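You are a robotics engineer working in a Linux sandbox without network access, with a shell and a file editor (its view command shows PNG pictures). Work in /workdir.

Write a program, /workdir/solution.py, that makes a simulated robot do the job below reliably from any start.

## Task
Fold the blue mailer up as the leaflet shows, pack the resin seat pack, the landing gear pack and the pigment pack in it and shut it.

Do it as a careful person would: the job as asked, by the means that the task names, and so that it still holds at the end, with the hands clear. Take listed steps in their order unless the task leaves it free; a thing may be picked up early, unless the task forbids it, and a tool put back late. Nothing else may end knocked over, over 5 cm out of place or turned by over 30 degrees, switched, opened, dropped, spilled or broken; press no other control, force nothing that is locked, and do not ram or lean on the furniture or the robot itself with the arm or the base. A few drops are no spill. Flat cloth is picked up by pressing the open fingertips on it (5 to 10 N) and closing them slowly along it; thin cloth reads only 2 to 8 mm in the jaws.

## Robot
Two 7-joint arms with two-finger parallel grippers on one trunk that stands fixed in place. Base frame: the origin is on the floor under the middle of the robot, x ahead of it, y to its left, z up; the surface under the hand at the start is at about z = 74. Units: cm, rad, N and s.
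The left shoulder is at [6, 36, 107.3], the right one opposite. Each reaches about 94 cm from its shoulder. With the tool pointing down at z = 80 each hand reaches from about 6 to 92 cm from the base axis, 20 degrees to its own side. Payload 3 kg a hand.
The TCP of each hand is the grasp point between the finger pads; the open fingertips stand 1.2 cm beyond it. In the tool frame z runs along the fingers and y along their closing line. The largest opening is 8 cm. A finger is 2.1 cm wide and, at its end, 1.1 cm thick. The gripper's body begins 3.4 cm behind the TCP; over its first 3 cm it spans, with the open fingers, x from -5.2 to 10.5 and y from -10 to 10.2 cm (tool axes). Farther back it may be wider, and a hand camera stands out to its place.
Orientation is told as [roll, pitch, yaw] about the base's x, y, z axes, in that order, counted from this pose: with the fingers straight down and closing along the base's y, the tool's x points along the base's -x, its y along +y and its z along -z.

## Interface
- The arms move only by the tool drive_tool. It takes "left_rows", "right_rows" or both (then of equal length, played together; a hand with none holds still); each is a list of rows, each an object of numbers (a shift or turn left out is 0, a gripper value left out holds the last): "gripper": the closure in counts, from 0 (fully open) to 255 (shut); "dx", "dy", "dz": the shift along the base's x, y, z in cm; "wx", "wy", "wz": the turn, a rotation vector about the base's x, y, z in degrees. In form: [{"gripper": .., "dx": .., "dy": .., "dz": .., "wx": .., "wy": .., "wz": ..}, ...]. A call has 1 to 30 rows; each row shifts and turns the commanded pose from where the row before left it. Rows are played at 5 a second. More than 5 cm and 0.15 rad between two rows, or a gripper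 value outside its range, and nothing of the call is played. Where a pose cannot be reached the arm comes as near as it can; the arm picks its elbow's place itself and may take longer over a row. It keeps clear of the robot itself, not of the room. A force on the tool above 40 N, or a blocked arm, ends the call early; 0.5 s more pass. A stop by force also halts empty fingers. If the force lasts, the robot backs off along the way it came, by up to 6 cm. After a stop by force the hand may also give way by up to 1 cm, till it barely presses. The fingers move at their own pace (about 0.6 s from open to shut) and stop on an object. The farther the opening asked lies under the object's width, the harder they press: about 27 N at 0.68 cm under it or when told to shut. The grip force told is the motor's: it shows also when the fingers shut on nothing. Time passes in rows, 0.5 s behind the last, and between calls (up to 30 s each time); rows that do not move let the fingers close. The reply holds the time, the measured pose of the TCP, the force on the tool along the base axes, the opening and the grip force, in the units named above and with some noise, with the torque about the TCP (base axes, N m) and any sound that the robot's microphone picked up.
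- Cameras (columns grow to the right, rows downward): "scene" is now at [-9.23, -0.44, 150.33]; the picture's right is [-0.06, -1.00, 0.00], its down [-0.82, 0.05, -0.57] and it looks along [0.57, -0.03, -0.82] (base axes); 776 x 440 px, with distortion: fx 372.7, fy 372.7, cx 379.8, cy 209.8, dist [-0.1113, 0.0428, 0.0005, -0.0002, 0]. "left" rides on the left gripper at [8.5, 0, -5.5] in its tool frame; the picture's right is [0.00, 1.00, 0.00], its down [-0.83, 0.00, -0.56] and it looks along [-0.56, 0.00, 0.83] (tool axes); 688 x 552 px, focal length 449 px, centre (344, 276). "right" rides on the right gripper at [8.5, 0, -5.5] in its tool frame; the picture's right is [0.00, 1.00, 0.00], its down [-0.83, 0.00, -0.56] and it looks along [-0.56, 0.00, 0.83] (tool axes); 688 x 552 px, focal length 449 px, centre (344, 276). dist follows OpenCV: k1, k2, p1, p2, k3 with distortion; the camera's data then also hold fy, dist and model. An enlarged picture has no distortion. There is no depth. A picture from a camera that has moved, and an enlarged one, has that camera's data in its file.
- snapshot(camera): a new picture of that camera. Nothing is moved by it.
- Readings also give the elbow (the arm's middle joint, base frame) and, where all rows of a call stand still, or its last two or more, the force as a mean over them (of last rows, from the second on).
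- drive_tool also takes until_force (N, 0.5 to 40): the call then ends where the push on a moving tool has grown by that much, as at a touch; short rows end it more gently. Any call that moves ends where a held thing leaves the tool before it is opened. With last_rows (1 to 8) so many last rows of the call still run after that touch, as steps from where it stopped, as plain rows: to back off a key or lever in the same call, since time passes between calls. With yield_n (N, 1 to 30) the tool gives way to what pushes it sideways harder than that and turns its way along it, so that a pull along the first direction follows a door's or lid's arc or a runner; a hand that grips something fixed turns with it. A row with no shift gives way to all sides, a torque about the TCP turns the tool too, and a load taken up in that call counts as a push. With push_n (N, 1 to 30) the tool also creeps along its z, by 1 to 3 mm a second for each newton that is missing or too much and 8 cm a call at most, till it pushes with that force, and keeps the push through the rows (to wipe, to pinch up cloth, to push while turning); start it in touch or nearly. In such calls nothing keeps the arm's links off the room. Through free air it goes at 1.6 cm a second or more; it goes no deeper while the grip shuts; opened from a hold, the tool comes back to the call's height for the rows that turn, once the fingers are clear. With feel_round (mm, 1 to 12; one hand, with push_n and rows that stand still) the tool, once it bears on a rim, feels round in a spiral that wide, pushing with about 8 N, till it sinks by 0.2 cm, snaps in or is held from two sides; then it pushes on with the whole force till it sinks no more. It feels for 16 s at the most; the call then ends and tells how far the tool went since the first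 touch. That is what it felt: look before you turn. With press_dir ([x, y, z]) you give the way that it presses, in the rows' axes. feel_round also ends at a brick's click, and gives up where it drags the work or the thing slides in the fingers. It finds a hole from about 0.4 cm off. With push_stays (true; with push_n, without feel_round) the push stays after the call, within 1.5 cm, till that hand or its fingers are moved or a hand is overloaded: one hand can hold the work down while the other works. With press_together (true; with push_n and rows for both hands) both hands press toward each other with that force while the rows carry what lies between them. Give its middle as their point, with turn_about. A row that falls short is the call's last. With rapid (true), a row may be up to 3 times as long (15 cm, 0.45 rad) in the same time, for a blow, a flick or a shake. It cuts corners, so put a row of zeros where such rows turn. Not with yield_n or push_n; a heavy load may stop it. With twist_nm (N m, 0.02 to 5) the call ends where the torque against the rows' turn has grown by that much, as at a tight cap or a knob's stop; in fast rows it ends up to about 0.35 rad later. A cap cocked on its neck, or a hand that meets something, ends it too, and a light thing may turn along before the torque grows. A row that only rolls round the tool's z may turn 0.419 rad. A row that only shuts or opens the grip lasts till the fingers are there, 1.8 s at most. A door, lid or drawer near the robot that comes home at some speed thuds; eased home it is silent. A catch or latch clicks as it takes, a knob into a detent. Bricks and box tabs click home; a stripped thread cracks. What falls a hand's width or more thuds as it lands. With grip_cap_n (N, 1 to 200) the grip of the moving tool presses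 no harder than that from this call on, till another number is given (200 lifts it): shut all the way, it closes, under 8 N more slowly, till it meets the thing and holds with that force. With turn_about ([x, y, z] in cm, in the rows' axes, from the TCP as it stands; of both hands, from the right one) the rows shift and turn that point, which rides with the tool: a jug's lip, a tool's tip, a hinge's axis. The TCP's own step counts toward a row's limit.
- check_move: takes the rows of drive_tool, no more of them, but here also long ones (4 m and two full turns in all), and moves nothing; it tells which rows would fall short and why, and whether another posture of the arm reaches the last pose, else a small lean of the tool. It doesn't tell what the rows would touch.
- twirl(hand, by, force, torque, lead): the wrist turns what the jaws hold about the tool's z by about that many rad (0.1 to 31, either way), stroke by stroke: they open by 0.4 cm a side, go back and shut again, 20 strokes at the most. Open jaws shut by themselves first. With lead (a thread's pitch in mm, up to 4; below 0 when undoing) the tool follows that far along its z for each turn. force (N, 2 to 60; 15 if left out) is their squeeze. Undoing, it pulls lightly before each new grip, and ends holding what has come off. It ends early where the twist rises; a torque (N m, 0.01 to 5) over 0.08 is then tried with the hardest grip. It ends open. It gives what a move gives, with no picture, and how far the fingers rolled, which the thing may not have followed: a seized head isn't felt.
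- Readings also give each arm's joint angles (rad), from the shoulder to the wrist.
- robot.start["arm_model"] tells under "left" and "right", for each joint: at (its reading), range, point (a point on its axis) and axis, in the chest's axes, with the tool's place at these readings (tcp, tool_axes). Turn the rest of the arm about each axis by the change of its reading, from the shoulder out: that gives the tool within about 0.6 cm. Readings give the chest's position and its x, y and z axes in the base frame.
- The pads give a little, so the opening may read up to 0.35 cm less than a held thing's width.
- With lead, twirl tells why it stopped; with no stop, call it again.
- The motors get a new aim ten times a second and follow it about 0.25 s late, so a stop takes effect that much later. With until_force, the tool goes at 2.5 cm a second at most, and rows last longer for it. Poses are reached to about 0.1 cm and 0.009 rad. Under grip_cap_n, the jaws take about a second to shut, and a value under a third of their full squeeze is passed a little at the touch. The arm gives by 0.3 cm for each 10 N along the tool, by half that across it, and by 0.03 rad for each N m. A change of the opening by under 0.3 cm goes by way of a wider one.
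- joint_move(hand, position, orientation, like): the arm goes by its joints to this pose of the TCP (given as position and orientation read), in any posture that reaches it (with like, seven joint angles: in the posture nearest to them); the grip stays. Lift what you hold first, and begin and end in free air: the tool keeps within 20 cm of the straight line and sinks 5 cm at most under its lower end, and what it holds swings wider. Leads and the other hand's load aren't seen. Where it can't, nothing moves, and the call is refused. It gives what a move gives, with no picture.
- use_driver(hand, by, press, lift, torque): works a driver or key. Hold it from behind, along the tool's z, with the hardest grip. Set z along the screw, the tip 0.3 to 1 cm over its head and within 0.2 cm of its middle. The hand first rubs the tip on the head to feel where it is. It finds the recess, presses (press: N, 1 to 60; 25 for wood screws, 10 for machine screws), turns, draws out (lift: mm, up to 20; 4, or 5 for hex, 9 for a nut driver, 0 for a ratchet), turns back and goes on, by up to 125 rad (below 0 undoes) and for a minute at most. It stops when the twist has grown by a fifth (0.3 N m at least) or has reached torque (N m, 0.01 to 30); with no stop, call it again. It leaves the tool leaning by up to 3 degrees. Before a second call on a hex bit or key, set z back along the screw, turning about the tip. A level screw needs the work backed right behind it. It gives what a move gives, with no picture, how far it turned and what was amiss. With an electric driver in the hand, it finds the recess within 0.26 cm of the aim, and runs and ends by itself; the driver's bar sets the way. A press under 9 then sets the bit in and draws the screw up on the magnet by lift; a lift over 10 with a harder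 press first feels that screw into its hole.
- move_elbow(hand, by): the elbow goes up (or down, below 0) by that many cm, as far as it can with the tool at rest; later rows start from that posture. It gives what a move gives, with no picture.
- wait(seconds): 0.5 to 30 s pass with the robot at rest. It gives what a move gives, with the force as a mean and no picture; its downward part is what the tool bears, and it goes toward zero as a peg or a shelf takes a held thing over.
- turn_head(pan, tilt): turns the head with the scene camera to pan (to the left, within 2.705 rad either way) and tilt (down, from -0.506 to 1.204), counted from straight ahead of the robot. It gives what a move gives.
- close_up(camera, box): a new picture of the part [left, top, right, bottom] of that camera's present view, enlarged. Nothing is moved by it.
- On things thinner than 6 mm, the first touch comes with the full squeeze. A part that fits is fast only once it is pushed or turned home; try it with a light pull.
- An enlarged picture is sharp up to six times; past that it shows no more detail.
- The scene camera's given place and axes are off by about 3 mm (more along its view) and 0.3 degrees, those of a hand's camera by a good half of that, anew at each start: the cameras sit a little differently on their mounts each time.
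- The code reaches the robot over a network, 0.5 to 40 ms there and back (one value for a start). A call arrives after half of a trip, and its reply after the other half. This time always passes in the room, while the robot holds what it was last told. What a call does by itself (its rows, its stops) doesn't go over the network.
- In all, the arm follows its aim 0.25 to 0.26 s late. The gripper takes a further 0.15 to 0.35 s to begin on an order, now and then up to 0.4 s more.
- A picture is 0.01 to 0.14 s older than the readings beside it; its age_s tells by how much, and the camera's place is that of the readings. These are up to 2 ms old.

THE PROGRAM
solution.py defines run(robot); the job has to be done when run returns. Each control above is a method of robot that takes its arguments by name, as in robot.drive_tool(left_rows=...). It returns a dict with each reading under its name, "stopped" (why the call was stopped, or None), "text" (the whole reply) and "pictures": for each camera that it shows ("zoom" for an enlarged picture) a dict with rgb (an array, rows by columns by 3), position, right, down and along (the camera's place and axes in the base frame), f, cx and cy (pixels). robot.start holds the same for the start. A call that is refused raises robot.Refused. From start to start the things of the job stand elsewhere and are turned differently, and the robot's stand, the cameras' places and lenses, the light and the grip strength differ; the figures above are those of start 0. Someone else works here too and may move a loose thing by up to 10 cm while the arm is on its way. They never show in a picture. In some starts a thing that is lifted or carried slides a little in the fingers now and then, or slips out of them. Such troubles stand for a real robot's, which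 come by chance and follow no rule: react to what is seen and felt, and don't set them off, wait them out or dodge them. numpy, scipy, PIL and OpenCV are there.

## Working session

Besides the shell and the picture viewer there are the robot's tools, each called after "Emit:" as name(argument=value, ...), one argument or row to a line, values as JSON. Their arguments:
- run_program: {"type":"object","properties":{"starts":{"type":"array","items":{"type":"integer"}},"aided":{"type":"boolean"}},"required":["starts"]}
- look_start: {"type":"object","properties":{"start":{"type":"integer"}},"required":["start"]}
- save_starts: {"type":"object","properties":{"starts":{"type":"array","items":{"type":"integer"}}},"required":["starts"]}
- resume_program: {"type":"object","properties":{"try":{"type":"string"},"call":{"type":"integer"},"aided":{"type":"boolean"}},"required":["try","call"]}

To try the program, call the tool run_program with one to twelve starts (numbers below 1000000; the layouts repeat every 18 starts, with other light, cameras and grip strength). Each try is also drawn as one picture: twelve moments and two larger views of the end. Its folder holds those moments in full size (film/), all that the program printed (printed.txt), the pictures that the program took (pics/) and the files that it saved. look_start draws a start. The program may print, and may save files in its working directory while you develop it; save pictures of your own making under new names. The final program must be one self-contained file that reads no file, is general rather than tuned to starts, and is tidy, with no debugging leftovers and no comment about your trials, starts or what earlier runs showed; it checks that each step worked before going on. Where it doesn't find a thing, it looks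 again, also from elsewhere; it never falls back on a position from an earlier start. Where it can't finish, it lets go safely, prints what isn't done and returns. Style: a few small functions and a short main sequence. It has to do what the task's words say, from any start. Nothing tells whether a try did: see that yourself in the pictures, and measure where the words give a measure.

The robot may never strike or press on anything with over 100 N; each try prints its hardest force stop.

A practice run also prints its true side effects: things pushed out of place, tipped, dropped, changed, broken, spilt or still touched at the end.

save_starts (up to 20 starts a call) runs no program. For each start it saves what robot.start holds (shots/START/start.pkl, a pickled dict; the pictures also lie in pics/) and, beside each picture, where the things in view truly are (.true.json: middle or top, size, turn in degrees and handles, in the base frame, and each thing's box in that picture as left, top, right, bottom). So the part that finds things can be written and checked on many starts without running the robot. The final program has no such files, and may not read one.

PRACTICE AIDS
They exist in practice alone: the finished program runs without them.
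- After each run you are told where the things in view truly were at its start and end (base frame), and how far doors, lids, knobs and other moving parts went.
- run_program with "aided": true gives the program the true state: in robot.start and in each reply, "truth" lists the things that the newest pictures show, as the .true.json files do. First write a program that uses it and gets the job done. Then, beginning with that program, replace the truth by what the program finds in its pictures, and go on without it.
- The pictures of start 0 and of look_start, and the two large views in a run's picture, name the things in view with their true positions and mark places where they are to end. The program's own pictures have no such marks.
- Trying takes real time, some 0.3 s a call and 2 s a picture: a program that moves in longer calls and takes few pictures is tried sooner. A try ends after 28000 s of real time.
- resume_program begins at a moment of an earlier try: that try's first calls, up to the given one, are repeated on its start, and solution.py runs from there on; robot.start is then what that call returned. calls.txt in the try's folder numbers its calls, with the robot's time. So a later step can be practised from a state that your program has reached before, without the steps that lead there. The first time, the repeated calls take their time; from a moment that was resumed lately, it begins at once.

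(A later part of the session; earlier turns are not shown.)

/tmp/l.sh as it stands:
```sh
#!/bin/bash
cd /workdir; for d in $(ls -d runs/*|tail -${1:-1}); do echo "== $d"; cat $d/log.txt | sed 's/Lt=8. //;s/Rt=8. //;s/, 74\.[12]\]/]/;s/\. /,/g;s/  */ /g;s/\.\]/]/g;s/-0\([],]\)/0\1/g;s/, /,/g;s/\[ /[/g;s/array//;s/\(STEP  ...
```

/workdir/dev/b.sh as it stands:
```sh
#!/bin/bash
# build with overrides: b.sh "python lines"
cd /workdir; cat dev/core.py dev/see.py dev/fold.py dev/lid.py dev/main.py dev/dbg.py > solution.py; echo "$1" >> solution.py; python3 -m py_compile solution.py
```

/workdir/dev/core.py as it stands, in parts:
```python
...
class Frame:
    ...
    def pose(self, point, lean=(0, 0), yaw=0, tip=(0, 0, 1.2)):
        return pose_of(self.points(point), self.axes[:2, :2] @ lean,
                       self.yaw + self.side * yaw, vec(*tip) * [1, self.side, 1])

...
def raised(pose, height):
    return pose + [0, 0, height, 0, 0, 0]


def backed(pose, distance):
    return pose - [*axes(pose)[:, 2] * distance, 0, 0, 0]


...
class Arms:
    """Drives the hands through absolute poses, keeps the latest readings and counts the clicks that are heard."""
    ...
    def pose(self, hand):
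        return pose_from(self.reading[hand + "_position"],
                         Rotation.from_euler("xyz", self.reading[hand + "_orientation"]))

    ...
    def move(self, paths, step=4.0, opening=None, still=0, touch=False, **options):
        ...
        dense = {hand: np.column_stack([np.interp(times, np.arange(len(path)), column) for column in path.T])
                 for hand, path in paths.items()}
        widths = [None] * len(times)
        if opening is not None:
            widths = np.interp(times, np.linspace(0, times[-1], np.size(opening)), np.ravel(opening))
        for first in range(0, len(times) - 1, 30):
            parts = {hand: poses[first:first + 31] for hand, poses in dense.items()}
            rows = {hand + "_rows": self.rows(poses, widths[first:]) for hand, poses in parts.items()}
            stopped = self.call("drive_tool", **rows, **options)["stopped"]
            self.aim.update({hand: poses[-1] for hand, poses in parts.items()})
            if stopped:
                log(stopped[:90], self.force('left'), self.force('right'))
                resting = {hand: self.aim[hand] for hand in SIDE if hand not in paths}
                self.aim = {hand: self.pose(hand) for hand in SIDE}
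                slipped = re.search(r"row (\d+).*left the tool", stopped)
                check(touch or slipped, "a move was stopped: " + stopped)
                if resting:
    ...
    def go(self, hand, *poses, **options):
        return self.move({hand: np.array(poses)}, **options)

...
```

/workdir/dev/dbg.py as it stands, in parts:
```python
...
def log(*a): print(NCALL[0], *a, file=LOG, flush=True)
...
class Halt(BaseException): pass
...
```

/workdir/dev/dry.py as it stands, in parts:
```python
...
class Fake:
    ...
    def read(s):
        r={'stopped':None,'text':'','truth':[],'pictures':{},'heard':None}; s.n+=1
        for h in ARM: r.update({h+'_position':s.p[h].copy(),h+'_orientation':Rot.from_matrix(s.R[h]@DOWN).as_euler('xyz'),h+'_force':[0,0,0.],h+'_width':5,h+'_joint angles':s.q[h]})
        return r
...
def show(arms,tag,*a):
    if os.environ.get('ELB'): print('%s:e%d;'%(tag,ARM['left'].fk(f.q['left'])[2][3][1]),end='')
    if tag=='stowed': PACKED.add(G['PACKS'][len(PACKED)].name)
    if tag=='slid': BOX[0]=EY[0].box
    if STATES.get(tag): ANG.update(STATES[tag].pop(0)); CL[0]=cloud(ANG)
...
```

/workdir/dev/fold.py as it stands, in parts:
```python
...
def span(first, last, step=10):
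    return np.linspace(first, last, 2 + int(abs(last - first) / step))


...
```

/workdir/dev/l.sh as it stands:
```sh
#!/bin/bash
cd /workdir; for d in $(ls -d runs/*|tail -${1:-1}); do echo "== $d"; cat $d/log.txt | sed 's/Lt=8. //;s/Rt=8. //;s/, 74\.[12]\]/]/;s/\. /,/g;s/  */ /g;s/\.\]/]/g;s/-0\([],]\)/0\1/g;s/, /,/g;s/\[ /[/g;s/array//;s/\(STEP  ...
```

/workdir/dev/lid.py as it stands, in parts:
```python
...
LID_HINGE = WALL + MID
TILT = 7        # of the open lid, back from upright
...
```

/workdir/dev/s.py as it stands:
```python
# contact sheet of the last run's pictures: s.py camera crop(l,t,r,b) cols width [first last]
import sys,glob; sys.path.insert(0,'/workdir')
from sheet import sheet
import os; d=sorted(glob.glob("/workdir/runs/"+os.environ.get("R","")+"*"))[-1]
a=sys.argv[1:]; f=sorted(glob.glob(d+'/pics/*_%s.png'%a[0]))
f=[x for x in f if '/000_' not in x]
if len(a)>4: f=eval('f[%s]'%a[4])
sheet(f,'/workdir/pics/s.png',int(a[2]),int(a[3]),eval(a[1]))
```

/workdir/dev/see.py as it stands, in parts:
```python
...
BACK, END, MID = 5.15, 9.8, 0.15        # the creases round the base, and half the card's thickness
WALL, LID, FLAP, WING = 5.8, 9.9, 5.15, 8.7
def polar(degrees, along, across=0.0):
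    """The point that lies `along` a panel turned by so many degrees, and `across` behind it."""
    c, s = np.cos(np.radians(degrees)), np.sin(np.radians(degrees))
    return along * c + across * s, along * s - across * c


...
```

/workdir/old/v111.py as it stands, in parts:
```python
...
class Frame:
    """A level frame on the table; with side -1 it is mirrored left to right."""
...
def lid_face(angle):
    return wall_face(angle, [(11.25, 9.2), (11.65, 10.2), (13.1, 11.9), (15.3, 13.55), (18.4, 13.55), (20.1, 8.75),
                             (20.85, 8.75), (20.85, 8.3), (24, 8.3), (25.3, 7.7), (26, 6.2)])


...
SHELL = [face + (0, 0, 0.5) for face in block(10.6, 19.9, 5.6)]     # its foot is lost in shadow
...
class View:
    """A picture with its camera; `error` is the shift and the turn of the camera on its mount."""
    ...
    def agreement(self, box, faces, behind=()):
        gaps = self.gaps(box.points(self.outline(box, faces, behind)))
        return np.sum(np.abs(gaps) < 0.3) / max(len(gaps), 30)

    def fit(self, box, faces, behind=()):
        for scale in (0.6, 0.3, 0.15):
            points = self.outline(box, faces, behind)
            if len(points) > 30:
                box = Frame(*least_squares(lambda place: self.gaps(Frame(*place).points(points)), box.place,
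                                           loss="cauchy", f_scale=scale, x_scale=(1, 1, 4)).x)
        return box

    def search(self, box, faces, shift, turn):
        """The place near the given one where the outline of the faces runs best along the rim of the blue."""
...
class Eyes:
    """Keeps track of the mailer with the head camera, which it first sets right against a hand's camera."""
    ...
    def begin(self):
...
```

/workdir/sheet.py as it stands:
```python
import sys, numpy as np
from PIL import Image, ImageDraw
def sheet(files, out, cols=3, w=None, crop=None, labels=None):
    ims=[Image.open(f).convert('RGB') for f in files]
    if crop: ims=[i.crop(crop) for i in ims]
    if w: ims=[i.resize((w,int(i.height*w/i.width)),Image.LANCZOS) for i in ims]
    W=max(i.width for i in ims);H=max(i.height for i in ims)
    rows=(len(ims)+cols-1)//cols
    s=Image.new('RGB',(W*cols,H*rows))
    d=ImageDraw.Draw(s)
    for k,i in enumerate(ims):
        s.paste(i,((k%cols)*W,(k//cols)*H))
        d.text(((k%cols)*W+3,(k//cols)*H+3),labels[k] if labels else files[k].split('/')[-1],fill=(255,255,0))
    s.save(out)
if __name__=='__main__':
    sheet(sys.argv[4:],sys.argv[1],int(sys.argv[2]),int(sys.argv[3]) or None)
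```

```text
truly, at the start (base frame, cm): blue mailer middle [53.3, 16.5, 74.1], turned -83.0 degrees; resin seat pack middle [51.8, -32.4, 75.2], turned 169.0 degrees; blue mailer inside top [53.7, 16.6, 74.3], turned -83.0 degrees; landing gear pack middle [52.7, -25.3, 75.2], turned 172.0 degrees; pigment pack middle [53.7, -18.1, 75.2], turned 175.0 degrees; spares tray middle [52.7, -25.3, 74.4], turned 172.0 degrees; blue mailer left back ear middle [59.6, 29.2, 74.1], turned to 0.0 degrees (shut 90.0, open 0.0); blue mailer left lid wing middle [67.8, 29.3, 74.1], turned to 0.0 degrees (shut 90.0, open 0.0); blue mailer back wall middle [61.3, 17.5, 74.1], turned to -0.0 degrees (shut 90.0, open 0.0); blue mailer lid middle [69.1, 18.6, 74.1], turned to -0.0 degrees (shut 90.0, open 0.0); blue mailer left outer wall middle [51.7, 29.1, 74.1], turned to -0.0 degrees (shut 90.0, open 0.0); blue mailer left wall top middle [51.3, 32.4, 74.1], turned to -0.0 degrees (shut 90.0, open 0.0); blue mailer left inner wall middle [50.8, 35.5, 74.1], turned to -0.0 degrees (shut 90.0, open 0.0); blue mailer tuck flap middle [76.6, 19.5, 74.1], turned to -0.0 degrees (shut 90.0, open 0.0); blue mailer right inner wall middle [55.8, -2.5, 74.1], turned to -0.0 degrees (shut 90.0, open 0.0); blue mailer left front ear middle [44.0, 27.1, 74.1], turned to -0.0 degrees (shut 90.0, open 0.0)
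truly, at the end (base frame, cm): blue mailer middle [47.7, 30.0, 74.1], turned -97.0 degrees; blue mailer left wall top middle [48.9, 39.4, 80.0], turned to 85.0 degrees (shut 90.0, open 0.0); blue mailer left outer wall middle [49.0, 39.7, 77.1], turned to 89.5 degrees (shut 90.0, open 0.0); blue mailer left inner wall middle [48.9, 39.0, 77.2], turned to 94.3 degrees (shut 90.0, open 0.0); spares tray middle [52.8, -25.3, 74.4], turned 172.0 degrees; blue mailer lid middle [47.7, 29.9, 79.7], turned to 91.4 degrees (shut 90.0, open 0.0); blue mailer front wall middle [42.5, 30.6, 77.0], turned to 89.0 degrees (shut 90.0, open 0.0); blue mailer tuck flap middle [42.9, 30.6, 76.9], turned to 88.2 degrees (shut 90.0, open 0.0); blue mailer back wall middle [52.7, 29.3, 77.1], turned to 91.3 degrees (shut 90.0, open 0.0); blue mailer right wall top middle [46.5, 20.5, 80.0], turned to 80.1 degrees (shut 90.0, open 0.0); blue mailer right lid wing middle [46.7, 21.4, 77.6], turned to 93.2 degrees (shut 90.0, open 0.0); blue mailer right inner wall middle [46.5, 20.9, 77.2], turned to 99.1 degrees (shut 90.0, open 0.0); blue mailer right outer wall middle [46.4, 20.2, 77.1], turned to 89.6 degrees (shut 90.0, open 0.0)
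truly, parts that move: blue mailer left back ear turns from 90 (shut) to 0 (open) degrees: 0 at the start, -29.9 to 172 on the way, 89.5 at the end; blue mailer left lid wing turns from 90 (shut) to 0 (open) degrees: 0 at the start, -3.9 to 172 on the way, 94.2 at the end; blue mailer back wall turns from 90 (shut) to 0 (open) degrees: -0 at the start, -0.2 to 148.6 on the way, 91.3 at the end; blue mailer lid turns from 90 (shut) to 0 (open) degrees: -0 at the start, -10.9 to 91.4 on the way, 91.4 at the end; blue mailer left outer wall turns from 90 (shut) to 0 (open) degrees: -0 at the start, -0 to 90.4 on the way, 89.5 at the end; blue mailer left wall top turns from 90 (shut) to 0 (open) degrees: -0 at the start, -0 to 91.8 on the way, 85 at the end; blue mailer left inner wall turns from 90 (shut) to 0 (open) degrees: -0 at the start, -0 to 104.5 on the way, 94.3 at the end; blue mailer tuck flap turns from 90 (shut) to 0 (open) degrees: -0 at the start, -0.6 to 119.1 on the way, 88.2 at the end
The mailer is folded, packed and shut.

start 122: the program ran to its end; ended at 982 s after 432 calls; force stops 1, the hardest at 45 N; side effects: none; picture: runs/111_start122/film.png
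truly, at the start (base frame, cm): blue mailer middle [55.0, 15.7, 74.1], turned -54.0 degrees; resin seat pack middle [53.3, -33.9, 75.2], turned 155.0 degrees; blue mailer inside top [55.3, 16.0, 74.3], turned -54.0 degrees; landing gear pack middle [56.0, -27.2, 75.2], turned 158.0 degrees; pigment pack middle [58.7, -20.6, 75.2], turned 161.0 degrees; spares tray middle [56.0, -27.2, 74.4], turned 158.0 degrees; blue mailer back wall middle [61.5, 20.4, 74.1], turned to -0.0 degrees (shut 90.0, open 0.0); blue mailer left back ear middle [54.5, 29.9, 74.1], turned to 0.0 degrees (shut 90.0, open 0.0); blue mailer left outer wall middle [47.5, 26.1, 74.1], turned to -0.0 degrees (shut 90.0, open 0.0); blue mailer left wall top middle [45.6, 28.7, 74.1], turned to -0.0 degrees (shut 90.0, open 0.0); blue mailer left lid wing middle [61.6, 33.8, 74.1], turned to 0.0 degrees (shut 90.0, open 0.0); blue mailer front wall middle [48.4, 11.1, 74.1], turned to 0.0 degrees (shut 90.0, open 0.0); blue mailer lid middle [67.9, 25.0, 74.1], turned to -0.0 degrees (shut 90.0, open 0.0); blue mailer left front ear middle [41.7, 20.7, 74.1], turned to -0.0 degrees (shut 90.0, open 0.0); blue mailer left inner wall middle [43.8, 31.3, 74.1], turned to -0.0 degrees (shut 90.0, open 0.0); blue mailer right back ear middle [68.2, 10.8, 74.1], turned to 0.0 degrees (shut 90.0, open 0.0)
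truly, at the end (base frame, cm): blue mailer middle [41.7, 31.1, 74.1], turned -97.0 degrees; landing gear pack middle [41.5, 24.7, 75.1], turned 175.0 degrees; blue mailer left lid wing middle [42.5, 39.7, 81.2], turned to 93.2 degrees (shut 90.0, open 0.0); blue mailer left wall top middle [42.9, 40.6, 80.0], turned to 81.3 degrees (shut 90.0, open 0.0); blue mailer left outer wall middle [42.9, 40.9, 77.1], turned to 89.6 degrees (shut 90.0, open 0.0); blue mailer lid middle [42.7, 31.0, 82.9], turned to 52.9 degrees (shut 90.0, open 0.0); blue mailer tuck flap middle [36.3, 31.8, 84.9], turned to 54.6 degrees (shut 90.0, open 0.0); spares tray middle [56.0, -27.2, 74.4], turned 158.0 degrees; blue mailer back wall middle [46.8, 30.5, 77.1], turned to 91.3 degrees (shut 90.0, open 0.0); blue mailer front wall middle [36.7, 31.7, 77.0], turned to 91.3 degrees (shut 90.0, open 0.0); blue mailer right lid wing middle [40.4, 22.6, 81.2], turned to 93.2 degrees (shut 90.0, open 0.0); blue mailer right wall top middle [40.6, 21.7, 80.0], turned to 79.5 degrees (shut 90.0, open 0.0); blue mailer right inner wall middle [40.6, 22.0, 77.3], turned to 99.7 degrees (shut 90.0, open 0.0); blue mailer right outer wall middle [40.5, 21.3, 77.1], turned to 89.6 degrees (shut 90.0, open 0.0)
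truly, parts that move: blue mailer back wall turns from 90 (shut) to 0 (open) degrees: -0 at the start, -1 to 145.7 on the way, 91.3 at the end; blue mailer left back ear turns from 90 (shut) to 0 (open) degrees: 0 at the start, -22.1 to 171.7 on the way, 89.5 at the end; blue mailer left outer wall turns from 90 (shut) to 0 (open) degrees: -0 at the start, -0.1 to 90.4 on the way, 89.6 at the end; blue mailer left wall top turns from 90 (shut) to 0 (open) degrees: -0 at the start, -0 to 87.5 on the way, 81.3 at the end; blue mailer left lid wing turns from 90 (shut) to 0 (open) degrees: 0 at the start, -4.1 to 172 on the way, 93.2 at the end; blue mailer front wall turns from 90 (shut) to 0 (open) degrees: 0 at the start, -6.3 to 146.7 on the way, 91.3 at the end; blue mailer lid turns from 90 (shut) to 0 (open) degrees: -0 at the start, -10.2 to 86.2 on the way, 52.9 at the end; blue mailer left front ear turns from 90 (shut) to 0 (open) degrees: -0 at the start, -27.9 to 172 on the way, 89.6 at the end
Trouble: a move was stopped: stopped in row 10 (left hand): the force on the tool passed its limit at 45 N (the readings are from after the stop); the commanded pose is now the measured one
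Trouble: the lid did not stay shut
Trouble: the lid did not stay shut
Trouble: the lid did not stay shut
Not done: shut the lid

start 123: the program ran to its end; ended at 833 s after 374 calls; force stops 0; side effects: none; picture: runs/111_start123/film.png
truly, at the start (base frame, cm): blue mailer middle [62.5, 12.3, 74.1], turned -87.0 degrees; resin seat pack middle [56.3, -24.8, 75.2], turned 94.0 degrees; blue mailer inside top [62.9, 12.3, 74.3], turned -87.0 degrees; landing gear pack middle [63.5, -23.9, 75.2], turned 97.0 degrees; pigment pack middle [70.6, -23.0, 75.2], turned 100.0 degrees; blue mailer front wall middle [54.5, 11.8, 74.1], turned to 0.0 degrees (shut 90.0, open 0.0); blue mailer left front ear middle [54.0, 23.6, 74.1], turned to -0.0 degrees (shut 90.0, open 0.0); spares tray middle [63.5, -23.9, 74.4], turned 97.0 degrees; blue mailer left outer wall middle [61.9, 25.0, 74.1], turned to -0.0 degrees (shut 90.0, open 0.0); blue mailer left wall top middle [61.7, 28.2, 74.1], turned to -0.0 degrees (shut 90.0, open 0.0); blue mailer right front ear middle [55.3, 0.1, 74.1], turned to -0.0 degrees (shut 90.0, open 0.0); blue mailer left inner wall middle [61.6, 31.4, 74.1], turned to -0.0 degrees (shut 90.0, open 0.0); blue mailer back wall middle [70.6, 12.7, 74.1], turned to -0.0 degrees (shut 90.0, open 0.0); blue mailer left back ear middle [69.8, 24.4, 74.1], turned to 0.0 degrees (shut 90.0, open 0.0); blue mailer right outer wall middle [63.2, -0.5, 74.1], turned to -0.0 degrees (shut 90.0, open 0.0); blue mailer right wall top middle [63.4, -3.7, 74.1], turned to -0.0 degrees (shut 90.0, open 0.0)
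truly, at the end (base frame, cm): blue mailer middle [57.0, 29.9, 74.1], turned -96.0 degrees; blue mailer left wall top middle [57.9, 39.4, 80.0], turned to 83.3 degrees (shut 90.0, open 0.0); blue mailer left outer wall middle [58.0, 39.7, 77.1], turned to 89.6 degrees (shut 90.0, open 0.0); blue mailer left inner wall middle [57.9, 39.0, 77.2], turned to 96.0 degrees (shut 90.0, open 0.0); blue mailer lid middle [57.0, 29.9, 79.7], turned to 91.4 degrees (shut 90.0, open 0.0); blue mailer front wall middle [51.8, 30.4, 77.0], turned to 89.0 degrees (shut 90.0, open 0.0); blue mailer tuck flap middle [52.1, 30.4, 76.9], turned to 88.2 degrees (shut 90.0, open 0.0); spares tray middle [63.5, -23.9, 74.4], turned 97.0 degrees; blue mailer back wall middle [62.0, 29.4, 77.1], turned to 91.3 degrees (shut 90.0, open 0.0); blue mailer right wall top middle [56.0, 20.4, 80.0], turned to 84.4 degrees (shut 90.0, open 0.0); blue mailer right lid wing middle [56.2, 21.3, 77.6], turned to 93.0 degrees (shut 90.0, open 0.0); blue mailer right inner wall middle [56.1, 20.8, 77.2], turned to 94.8 degrees (shut 90.0, open 0.0); blue mailer right outer wall middle [56.0, 20.1, 77.1], turned to 89.5 degrees (shut 90.0, open 0.0)
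truly, parts that move: blue mailer front wall turns from 90 (shut) to 0 (open) degrees: 0 at the start, -7.8 to 143.5 on the way, 89 at the end; blue mailer left front ear turns from 90 (shut) to 0 (open) degrees: -0 at the start, -19.9 to 172 on the way, 89.5 at the end; blue mailer left outer wall turns from 90 (shut) to 0 (open) degrees: -0 at the start, -0.1 to 90.4 on the way, 89.6 at the end; blue mailer left wall top turns from 90 (shut) to 0 (open) degrees: -0 at the start, -0 to 90.1 on the way, 83.3 at the end; blue mailer right front ear turns from 90 (shut) to 0 (open) degrees: -0 at the start, -19.9 to 172 on the way, 89.5 at the end; blue mailer left inner wall turns from 90 (shut) to 0 (open) degrees: -0 at the start, -0 to 109.2 on the way, 96 at the end; blue mailer back wall turns from 90 (shut) to 0 (open) degrees: -0 at the start, -0.2 to 146.5 on the way, 91.3 at the end; blue mailer left back ear turns from 90 (shut) to 0 (open) degrees: 0 at the start, -24.4 to 171.8 on the way, 89.5 at the end
The mailer is folded, packed and shut.
```

```bash
cd /workdir; R=111_start122 python3 dev/s.py right "(0,0,688,552)" 4 320 "-12:"; cp pics/s.png pics/s1.png; R=111_start122 python3 dev/s.py zoom "(100,100,500,400)" 5 300 "-15:"; cp pics/s.png pics/s2.png; R=111_start117 python3 dev/s.py right "(0,0,688,552)" 5 280 "-20:"
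```

```text
(no output)
```

View /workdir/pics/s1.png

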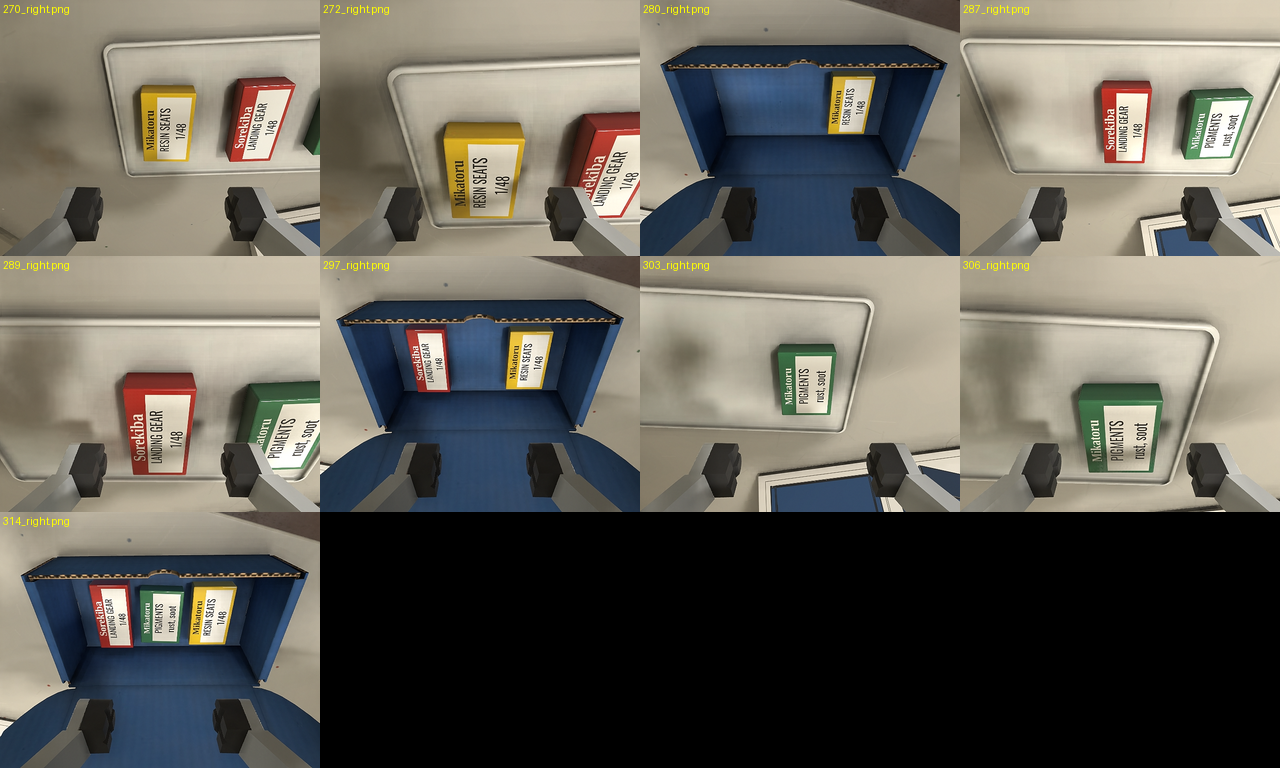

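View /workdir/pics/s2.png

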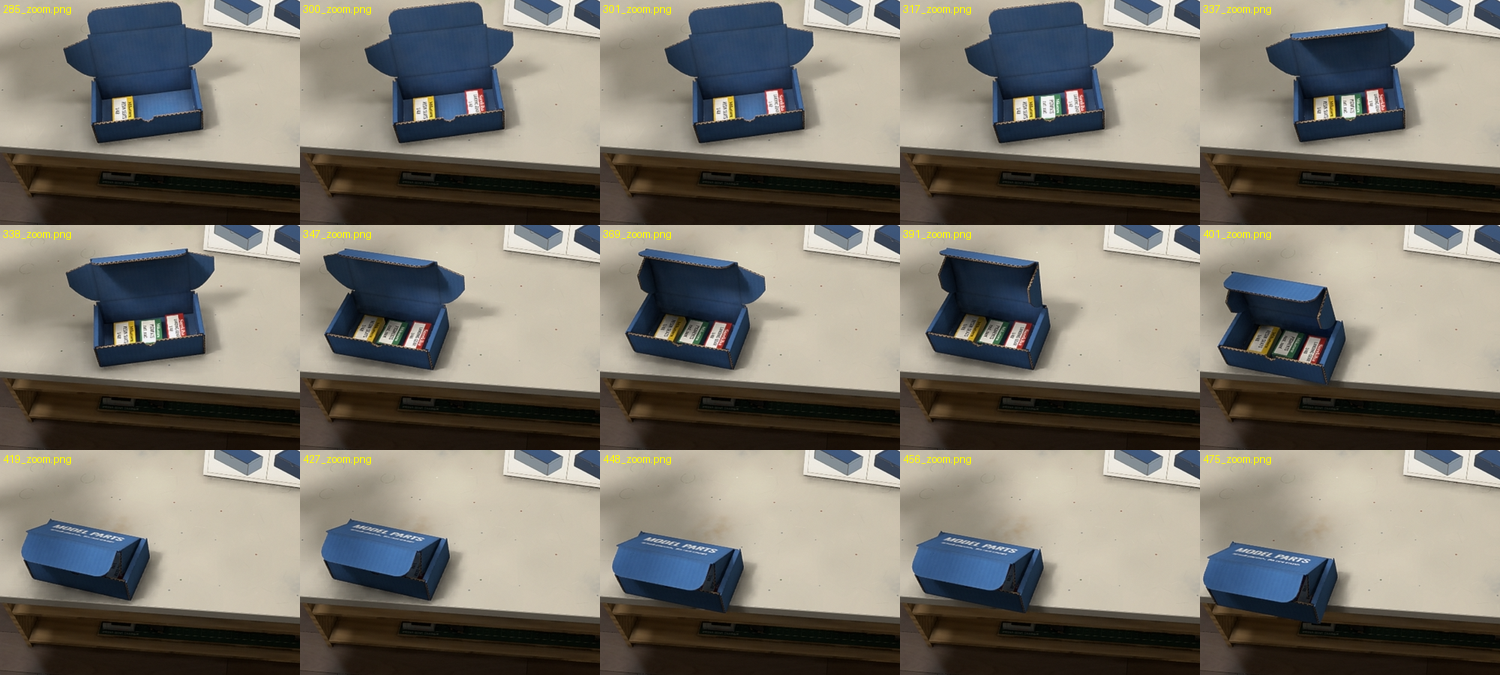

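View /workdir/pics/s.png

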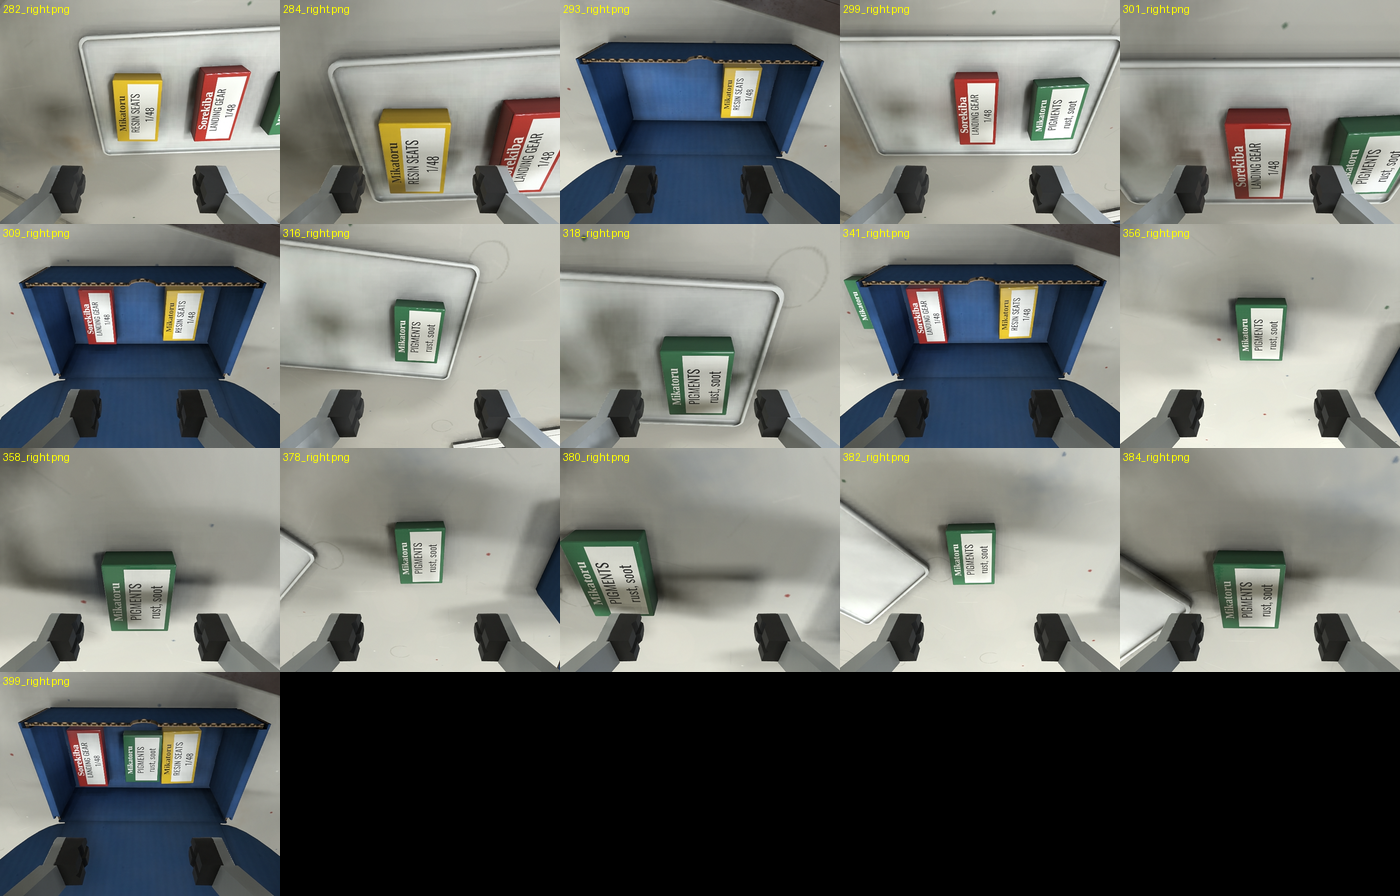

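```bash
cd /workdir; awk '$1>=266 && $1<=345' runs/111_start117/calls.txt | sed 's/drive_tool/d/' | tr '\n' ';'; echo; echo; awk '$1>=330' runs/111_start122/calls.txt | sed 's/drive_tool/d/' | head -50| tr '\n' ';'; ls runs/111_start117/film runs/111_start122/film;  R=111_start117 python3 dev/s.py zoom "(100,100,700,400)" 4 360 "-18:-6"
```

```text
266 610.0 s d;267 610.1 s snapshot;268 613.6 s d;269 614.9 s joint_move;270 614.9 s close_up;271 615.2 s close_up;272 618.1 s d;273 618.2 s snapshot;274 619.7 s d;275 619.8 s snapshot;276 621.7 s d;277 623.3 s d;278 627.2 s d;279 629.8 s d;280 630.8 s d;281 631.5 s d;282 632.5 s d;283 633.4 s d;284 635.1 s d;285 638.2 s d;286 640.1 s joint_move;287 640.1 s close_up;288 646.2 s d;289 647.8 s d;290 650.9 s d;291 652.1 s d;292 653.6 s d;293 657.8 s d;294 659.1 s joint_move;295 659.1 s close_up;296 663.7 s d;297 663.8 s snapshot;298 667.0 s d;299 668.2 s joint_move;300 668.2 s close_up;301 674.0 s d;302 675.6 s d;303 678.8 s d;304 680.3 s d;305 681.9 s d;306 686.0 s d;307 687.4 s joint_move;308 687.4 s close_up;309 687.8 s close_up;310 691.6 s d;311 691.6 s snapshot;312 693.3 s d;313 693.3 s snapshot;314 695.3 s d;315 697.0 s d;316 698.6 s d;317 699.8 s d;318 701.3 s d;319 703.6 s d;320 704.7 s joint_move;321 704.7 s close_up;322 709.9 s d;323 711.5 s d;324 714.6 s d;325 715.8 s d;326 719.0 s d;327 723.1 s d;328 724.4 s joint_move;329 724.4 s close_up;330 724.7 s close_up;331 728.0 s d;332 728.1 s snapshot;333 729.6 s d;334 729.6 s snapshot;335 732.1 s d;336 732.1 s snapshot;337 733.6 s d;338 733.6 s snapshot;339 735.8 s d;340 737.3 s d;341 740.5 s d;342 744.3 s d;343 745.3 s d;344 746.0 s d;345 747.0 s d;

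330 738.8 s d;331 741.1 s d;332 742.8 s d;333 744.0 s d;334 745.3 s d;335 746.6 s d;336 747.9 s d;337 749.6 s d;338 753.3 s d;339 754.8 s d;340 756.4 s d;341 758.6 s d;342 759.4 s joint_move;343 762.1 s d;344 763.5 s joint_move;345 763.5 s close_up;346 768.6 s d;347 776.2 s d;348 779.0 s d;349 780.4 s d;350 781.3 s d;351 783.0 s d;352 786.5 s d;353 787.3 s joint_move;354 787.3 s close_up;355 792.4 s d;356 799.0 s d;357 804.1 s d;358 805.2 s d;359 806.3 s d;360 808.5 s d;361 813.0 s d;362 814.1 s d;363 815.6 s d;364 816.9 s d;365 818.1 s d;366 819.2 s d;367 829.7 s wait;368 831.4 s d;369 835.4 s d;370 836.1 s joint_move;371 836.1 s close_up;372 841.8 s d;373 841.8 s snapshot;374 842.7 s d;375 843.8 s d;376 845.5 s d;377 850.0 s d;378 850.9 s joint_move;379 850.9 s close_up;runs/111_start117/film:
00_0s.png
01_51s.png
02_79s.png
03_122s.png
04_186s.png
05_232s.png
06_335s.png
07_418s.png
08_582s.png
09_801s.png
10_891s.png
11_1002s.png

runs/111_start122/film:
00_0s.png
01_49s.png
02_77s.png
03_120s.png
04_162s.png
05_245s.png
06_307s.png
07_428s.png
08_533s.png
09_739s.png
10_875s.png
11_982s.png
```

View /workdir/pics/s.png

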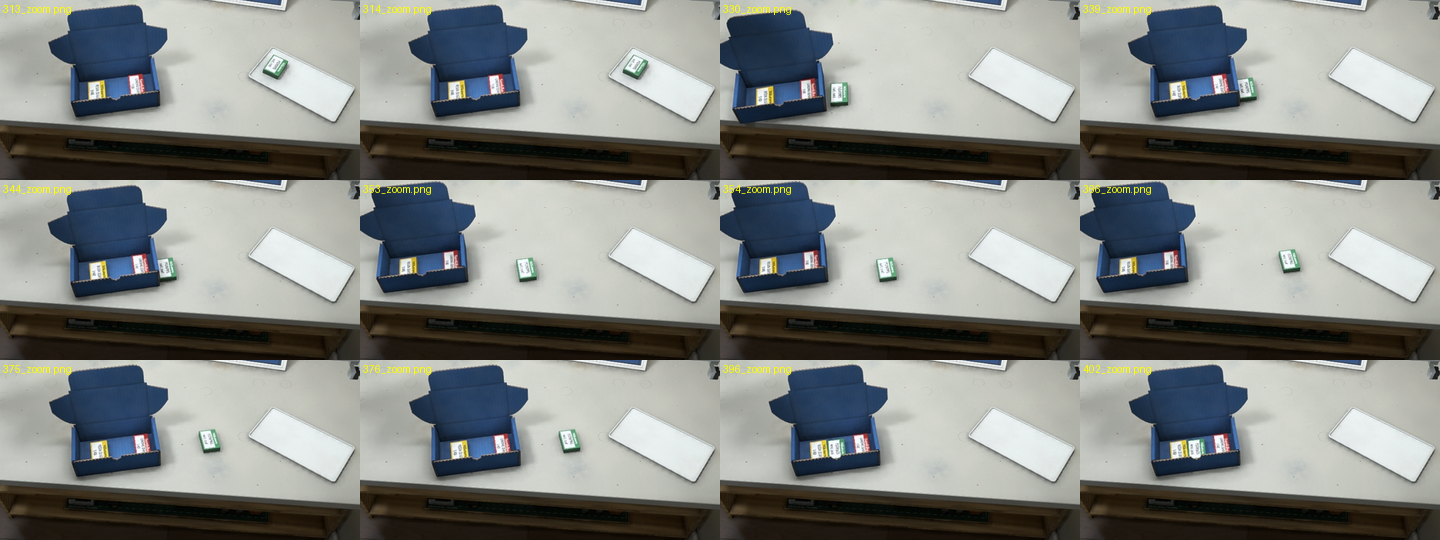

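```bash
cd /workdir; grep -n "def tuck_lid" -A26 dev/lid.py; grep -n "def shut" -A10 dev/main.py; cat > /tmp/st.py <<'E'
# offline: recover Eyes state (error) from a tidy run's pictures. usage: st.py RUN
import sys,os,json,glob,re; os.chdir('/tmp')
import numpy as np; from PIL import Image
G={}; exec(open('/workdir/old/v111.py').read(),G); globals().update({k:v for k,v in G.items() if not k.startswith('__')})
def load(f):
    j=json.load(open(f[:-4]+'.json')); j['rgb']=np.array(Image.open(f).convert('RGB')); return j
d='/workdir/runs/'+sys.argv[1]
z=sorted(glob.glob(d+'/pics/*_zoom.png')); l=[f for f in sorted(glob.glob(d+'/pics/*_left.png')) if '/000_' not in f]
class R: start={'pictures':{'scene':json.load(open(d+'/pics/000_scene.json'))}}
class A:
    robot=R
    def clear(s): pass
    def fly(s,*a,**k): pass
    def call(s,name,**k):
        if name=='close_up': return {'pictures':{'zoom':load(z.pop(0))}}
        if name=='snapshot': return {'pictures':{'left':load(l.pop(0))}}
e=Eyes(A()); e.begin()
print([e.error.round(3).tolist(),'BOX',round(float(e.edge),2),e.window])
for f in sys.argv[2:]:
    v=View(load(d+'/pics/%s_zoom.png'%f),e.error); b=v.fit(v.search(Frame(52,28,0),SHELL+[lid_face(84)],12,32),SHELL,[lid_face(84)]); print(f,b.place.round(2),v.agreement(b,SHELL,[lid_face(84)]))
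E
python3 /tmp/st.py 111_start122 369 391 401 419
```

```text
47:def tuck_lid(arms, box):
48-    """Take the corner of lid and flap between the fingertips, and steer the flap in behind the front wall."""
49-    def corner(angle, opening=4.4):
50-        keys = [-7, 15, 40, 58, 66, 76, 82, 90]
51-        x, z = polar(90 + angle, LID - np.interp(angle, keys, [3.4, 3.6, 4.1, 4.6, 4.6, 4.2, 3.6, 3.6]), MID)
52-        point = BACK + np.interp(angle, [-7, 5], [0.7, 0]) + x, 0, LID_HINGE + z
53-        lean = np.interp(angle, keys, [31, 12, -3, -9, -14, -5, 4, 6])
54-        return box.pose(point, (lean, 0), -90, tip=(0, opening / 2, 1.2))
55-
56-    arms.fly("left", raised(backed(corner(-TILT), 4), 2.2), opening=4.4, height=24); show(arms, 'over corner')
57-    arms.go("left", *map(corner, span(-TILT, 87, 4)), step=0.5, grip_cap_n=8); show(arms, 'lid 87')
58-    arms.bear("left", 10); show(arms, 'lid pressed')
59-    arms.go("left", raised(arms.aim["left"], 4), step=0.5); show(arms, 'lifted')
60-
61-
62-def press_lid(arms, box):
63-    arms.fly("left", box.pose((-2.5, 0, 7.2), yaw=-90), opening=0, height=11)
64-    arms.bear("left", 10); show(arms, 'lid down')
65-    arms.wait(10)
66-    arms.go("left", raised(arms.aim["left"], 3), step=0.5); show(arms, 'lifted')
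186:def shut(arms, eyes):
187-    box = eyes.find(SHELL, 84)
188-    tuck_lid(arms, box)
189-    press_lid(arms, box)
190-    eyes.find(SHELL)
191-    check(eyes.sees_shut(), "the lid did not stay shut")
192-    arms.clear()
193-
194-
195-def recover(arms):
196-    """Set down a pack that is held, let go, and back out along the fingers."""
[[0.463, 0.158, 0.057, -0.266, -0.008, 0.184], 'BOX', 39.4, [162, 85, 597, 333]]
369 [48.25 29.77 -7.53] 0.9090909090909091
391 [48.26 29.72 -7.88] 0.868995633187773
401 [45.07 30.07 -8.67] 0.925764192139738
419 [ 47.35  29.81 -10.22] 0.8008658008658008
```

```bash
cd /workdir; cat > /tmp/ov.txt <<'E'
HALT[0]=False; QUIET[0]=True; FIRST,LAST,STATE=12,99,[[0.463, 0.158, 0.057, -0.266, -0.008, 0.184], [48.26,29.72,-7.88], 39.4, [162, 85, 597, 333]]
_src=open(__file__).read() if False else None
def tuck_lid(arms, box):
    def corner(angle, opening=4.4):
        keys = [-7, 15, 40, 58, 66, 76, 82, 90]
        x, z = polar(90 + angle, LID - np.interp(angle, keys, [3.4, 3.6, 4.1, 4.6, 4.6, 4.2, 3.6, 3.6]), MID)
        point = BACK + np.interp(angle, [-7, 5], [0.7, 0]) + x, 0, LID_HINGE + z
        lean = np.interp(angle, keys, [31, 12, -3, -9, -14, -5, 4, 6])
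        return box.pose(point, (lean, 0), -90, tip=(0, opening / 2, 1.2))
    show(arms,'before')
    arms.fly("left", raised(backed(corner(-TILT), 4), 2.2), opening=4.4, height=24); show(arms, 'over corner')
    A=span(-TILT, 87, 4)
    for k in range(0,len(A),2):
        st=arms.go("left", *map(corner, A[k:k+2]), step=0.5, grip_cap_n=8, touch=True); show(arms, 'a %.0f'%A[k:k+2][-1], 'right')
        if st: break
    raise Halt()
E
dev/b.sh "$(cat /tmp/ov.txt)"
```

```text
(no output)
```

Emit:
resume_program(
  try="111_start122",
  call=344,
  aided=true,
)

```text
start 122: the program ran to its end; ended at 793 s after 32 calls; force stops 0; side effects: mailer lid is still touched; mailer flap is still touched; picture: runs/112_start122/film.png
truly, at the start (base frame, cm): blue mailer middle [55.0, 15.7, 74.1], turned -54.0 degrees; resin seat pack middle [53.3, -33.9, 75.2], turned 155.0 degrees; blue mailer inside top [55.3, 16.0, 74.3], turned -54.0 degrees; landing gear pack middle [56.0, -27.2, 75.2], turned 158.0 degrees; pigment pack middle [58.7, -20.6, 75.2], turned 161.0 degrees; spares tray middle [56.0, -27.2, 74.4], turned 158.0 degrees; blue mailer back wall middle [61.5, 20.4, 74.1], turned to -0.0 degrees (shut 90.0, open 0.0); blue mailer left back ear middle [54.5, 29.9, 74.1], turned to 0.0 degrees (shut 90.0, open 0.0); blue mailer left outer wall middle [47.5, 26.1, 74.1], turned to -0.0 degrees (shut 90.0, open 0.0); blue mailer left wall top middle [45.6, 28.7, 74.1], turned to -0.0 degrees (shut 90.0, open 0.0); blue mailer left lid wing middle [61.6, 33.8, 74.1], turned to 0.0 degrees (shut 90.0, open 0.0); blue mailer front wall middle [48.4, 11.1, 74.1], turned to 0.0 degrees (shut 90.0, open 0.0); blue mailer lid middle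 [67.9, 25.0, 74.1], turned to -0.0 degrees (shut 90.0, open 0.0); blue mailer left front ear middle [41.7, 20.7, 74.1], turned to -0.0 degrees (shut 90.0, open 0.0); blue mailer left inner wall middle [43.8, 31.3, 74.1], turned to -0.0 degrees (shut 90.0, open 0.0); blue mailer right back ear middle [68.2, 10.8, 74.1], turned to 0.0 degrees (shut 90.0, open 0.0)
truly, at the end (base frame, cm): blue mailer middle [47.2, 30.1, 74.2], turned -98.0 degrees; resin seat pack middle [48.2, 35.1, 75.1], turned 172.0 degrees; blue mailer inside top [47.6, 30.1, 74.3], turned -98.0 degrees; landing gear pack middle [47.0, 24.9, 75.1], turned 172.0 degrees; pigment pack middle [47.8, 29.9, 75.1], turned 171.0 degrees; blue mailer lid middle [47.4, 30.1, 80.8], turned to 79.2 degrees (shut 90.0, open 0.0); blue mailer tuck flap middle [42.5, 30.8, 79.2], turned to 98.7 degrees (shut 90.0, open 0.0); blue mailer front wall middle [42.1, 30.8, 77.1], turned to 89.9 degrees (shut 90.0, open 0.0); blue mailer back wall middle [52.3, 29.4, 77.1], turned to 90.8 degrees (shut 90.0, open 0.0); blue mailer right lid wing middle [45.9, 21.7, 78.8], turned to 93.2 degrees (shut 90.0, open 0.0); blue mailer left lid wing middle [48.2, 38.7, 78.8], turned to 92.5 degrees (shut 90.0, open 0.0); blue mailer right wall top middle [46.0, 20.7, 80.0], turned to 80.3 degrees (shut 90.0, open 0.0); blue mailer left wall top middle [48.5, 39.6, 80.0], turned to 82.9 degrees (shut 90.0, open 0.0); blue mailer right inner wall middle [46.0, 21.1, 77.3], turned to 98.8 degrees (shut 90.0, open 0.0); blue mailer right front ear middle [43.1, 21.1, 76.9], turned to 89.5 degrees (shut 90.0, open 0.0); blue mailer left inner wall middle [48.5, 39.2, 77.2], turned to 96.3 degrees (shut 90.0, open 0.0)
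truly, parts that move: blue mailer back wall turns from 90 (shut) to 0 (open) degrees: -0 at the start, -0.6 to 145.8 on the way, 90.8 at the end; blue mailer left back ear turns from 90 (shut) to 0 (open) degrees: 0 at the start, -22.4 to 171.7 on the way, 89.5 at the end; blue mailer left outer wall turns from 90 (shut) to 0 (open) degrees: -0 at the start, -0.1 to 90.4 on the way, 89.5 at the end; blue mailer left wall top turns from 90 (shut) to 0 (open) degrees: -0 at the start, -0 to 89.7 on the way, 82.9 at the end; blue mailer left lid wing turns from 90 (shut) to 0 (open) degrees: 0 at the start, -3.3 to 172 on the way, 92.5 at the end; blue mailer front wall turns from 90 (shut) to 0 (open) degrees: 0 at the start, -6.2 to 146.1 on the way, 89.9 at the end; blue mailer lid turns from 90 (shut) to 0 (open) degrees: -0 at the start, -11.3 to 79.2 on the way, 79.2 at the end; blue mailer left front ear turns from 90 (shut) to 0 (open) degrees: -0 at the start, -27 to 172 on the way, 89.4 at the end
```

```bash
cd /workdir; /tmp/l.sh 1 | grep -v '^left_\|^right_\|^chest\|^head' | head -50
```

```text
== runs/112_start122
0 STEP shut the lid 
1 find 0 [48.19 29.82 -7.65] 0.86 ('err',([0.09,-0.08,-0.65]))
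2 before | B=83 F=90 Lw=92 Rw=93 flap=66 | [48.1,29.9] -97.0 0 w 2.99 5.04 e56
4 over corner | B=83 Lw=92 Ri=99 Rw=93 flap=66 | [48.1,29.9] -97.0 0 w 4.39 5.04 e53
6 a -3 | B=83 F=90 Lw=92 Ri=99 Rw=93 flap=115 lid=4 | [48.1,29.9] -97.0 0 FL [0,0,3] w 4.43 5.04 e55
8 a 5 | B=89 F=90 Lw=92 Ri=99 Rw=93 flap=119 lid=4 | [47.7,30.0] -97.0 0 FL [-1,0,2] w 4.42 5.04 e57
10 a 13 | B=90 F=90 Lw=92 Ri=99 Rw=93 flap=120 lid=7 | [47.6,30.0] -97.0 0 FL [0,1,3] w 4.45 5.04 e58
12 a 20 | B=91 F=90 Lw=92 Ri=99 Rw=93 flap=122 lid=11 | [47.6,30.0] -97.0 0 FL [2,0,5] w 4.48 5.04 e59
14 a 28 | B=91 F=90 Lw=92 Ri=99 Rw=93 flap=122 lid=18 | [47.6,30.0] -97.0 0 FL [2,-2,6] w 4.49 5.04 e60
16 a 36 | B=91 F=90 Lw=92 Ri=99 Rw=93 flap=124 lid=25 | [47.6,30.0] -97.0 0 FL [2,-1,6] w 4.54 5.04 e61
18 a 44 | B=91 F=90 Lw=92 Ri=99 Rw=93 flap=125 lid=33 | [47.6,30.0] -97.0 0 FL [0,-1,8] w 4.53 5.04 e61
20 a 52 | B=91 F=90 Lw=92 Ri=99 Rw=93 flap=125 lid=41 | [47.6,30.0] -97.0 0 FL [0,0,6] w 4.53 5.04 e61
21 stopped in row 2 (left hand): the held thing left the tool; the commanded pose is now the [-0.5 0.8 2.8] [-0.1 0,0.6]
24 a 60 | B=91 F=90 Lw=92 Ri=99 Rw=93 flap=128 lid=51 | [47.5,30.0] -98.0 0 FL [-1,-1,6] w 4.46 5.04 e61
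26 a 67 | B=91 F=90 Lw=92 Ri=99 Rw=93 flap=128 lid=59 | [47.5,30.1] -98.0 0 FL [-1,-1,7] w 4.52 5.04 e61
28 a 75 | B=91 F=90 Lw=92 Ri=99 Rw=93 flap=122 lid=64 | [47.4,30.1] -98.0 0 FL [-2,0,15] w 4.71 5.04 e61
30 a 83 | B=91 F=90 Lw=92 Ri=99 Rw=93 flap=102 lid=75 | [47.2,30.1] -98.0 0 FL [-3,1,12] w 5.14 5.04 e60
32 a 87 | B=91 F=90 Lw=92 Ri=99 Rw=93 flap=99 lid=79 | [47.2,30.1] -98.0 0 FL [-4,1,14] w 5.18 5.04 e60
```

```bash
cd /workdir; cat > /tmp/ov.txt <<'E'
def run(robot):
    arms=Arms(robot); log(robot.start['text'][:900]); show(arms,'now','right'); show(arms,'now','left')
    arms.call('close_up',camera='scene',box=[200,120,400,260])
    box=Frame(48.26,29.72,-7.88)
    def corner(angle, opening=4.4):
        keys = [-7, 15, 40, 58, 66, 76, 82, 90]
        x, z = polar(90 + angle, LID - np.interp(angle, keys, [3.4, 3.6, 4.1, 4.6, 4.6, 4.2, 3.6, 3.6]), MID)
        point = BACK + np.interp(angle, [-7, 5], [0.7, 0]) + x, 0, LID_HINGE + z
        lean = np.interp(angle, keys, [31, 12, -3, -9, -14, -5, 4, 6])
        return box.pose(point, (lean, 0), -90, tip=(0, opening / 2, 1.2))
    a=min(range(-7,88),key=lambda a:np.linalg.norm(corner(a)[:3]-arms.pose('left')[:3])); log(a,corner(a),arms.pose('left'))
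    arms.fly('right',box.pose((-2,-24,9),(0,-50),90)); show(arms,'side','right')
E
dev/b.sh "$(cat /tmp/ov.txt)"
```

```text
(no output)
```

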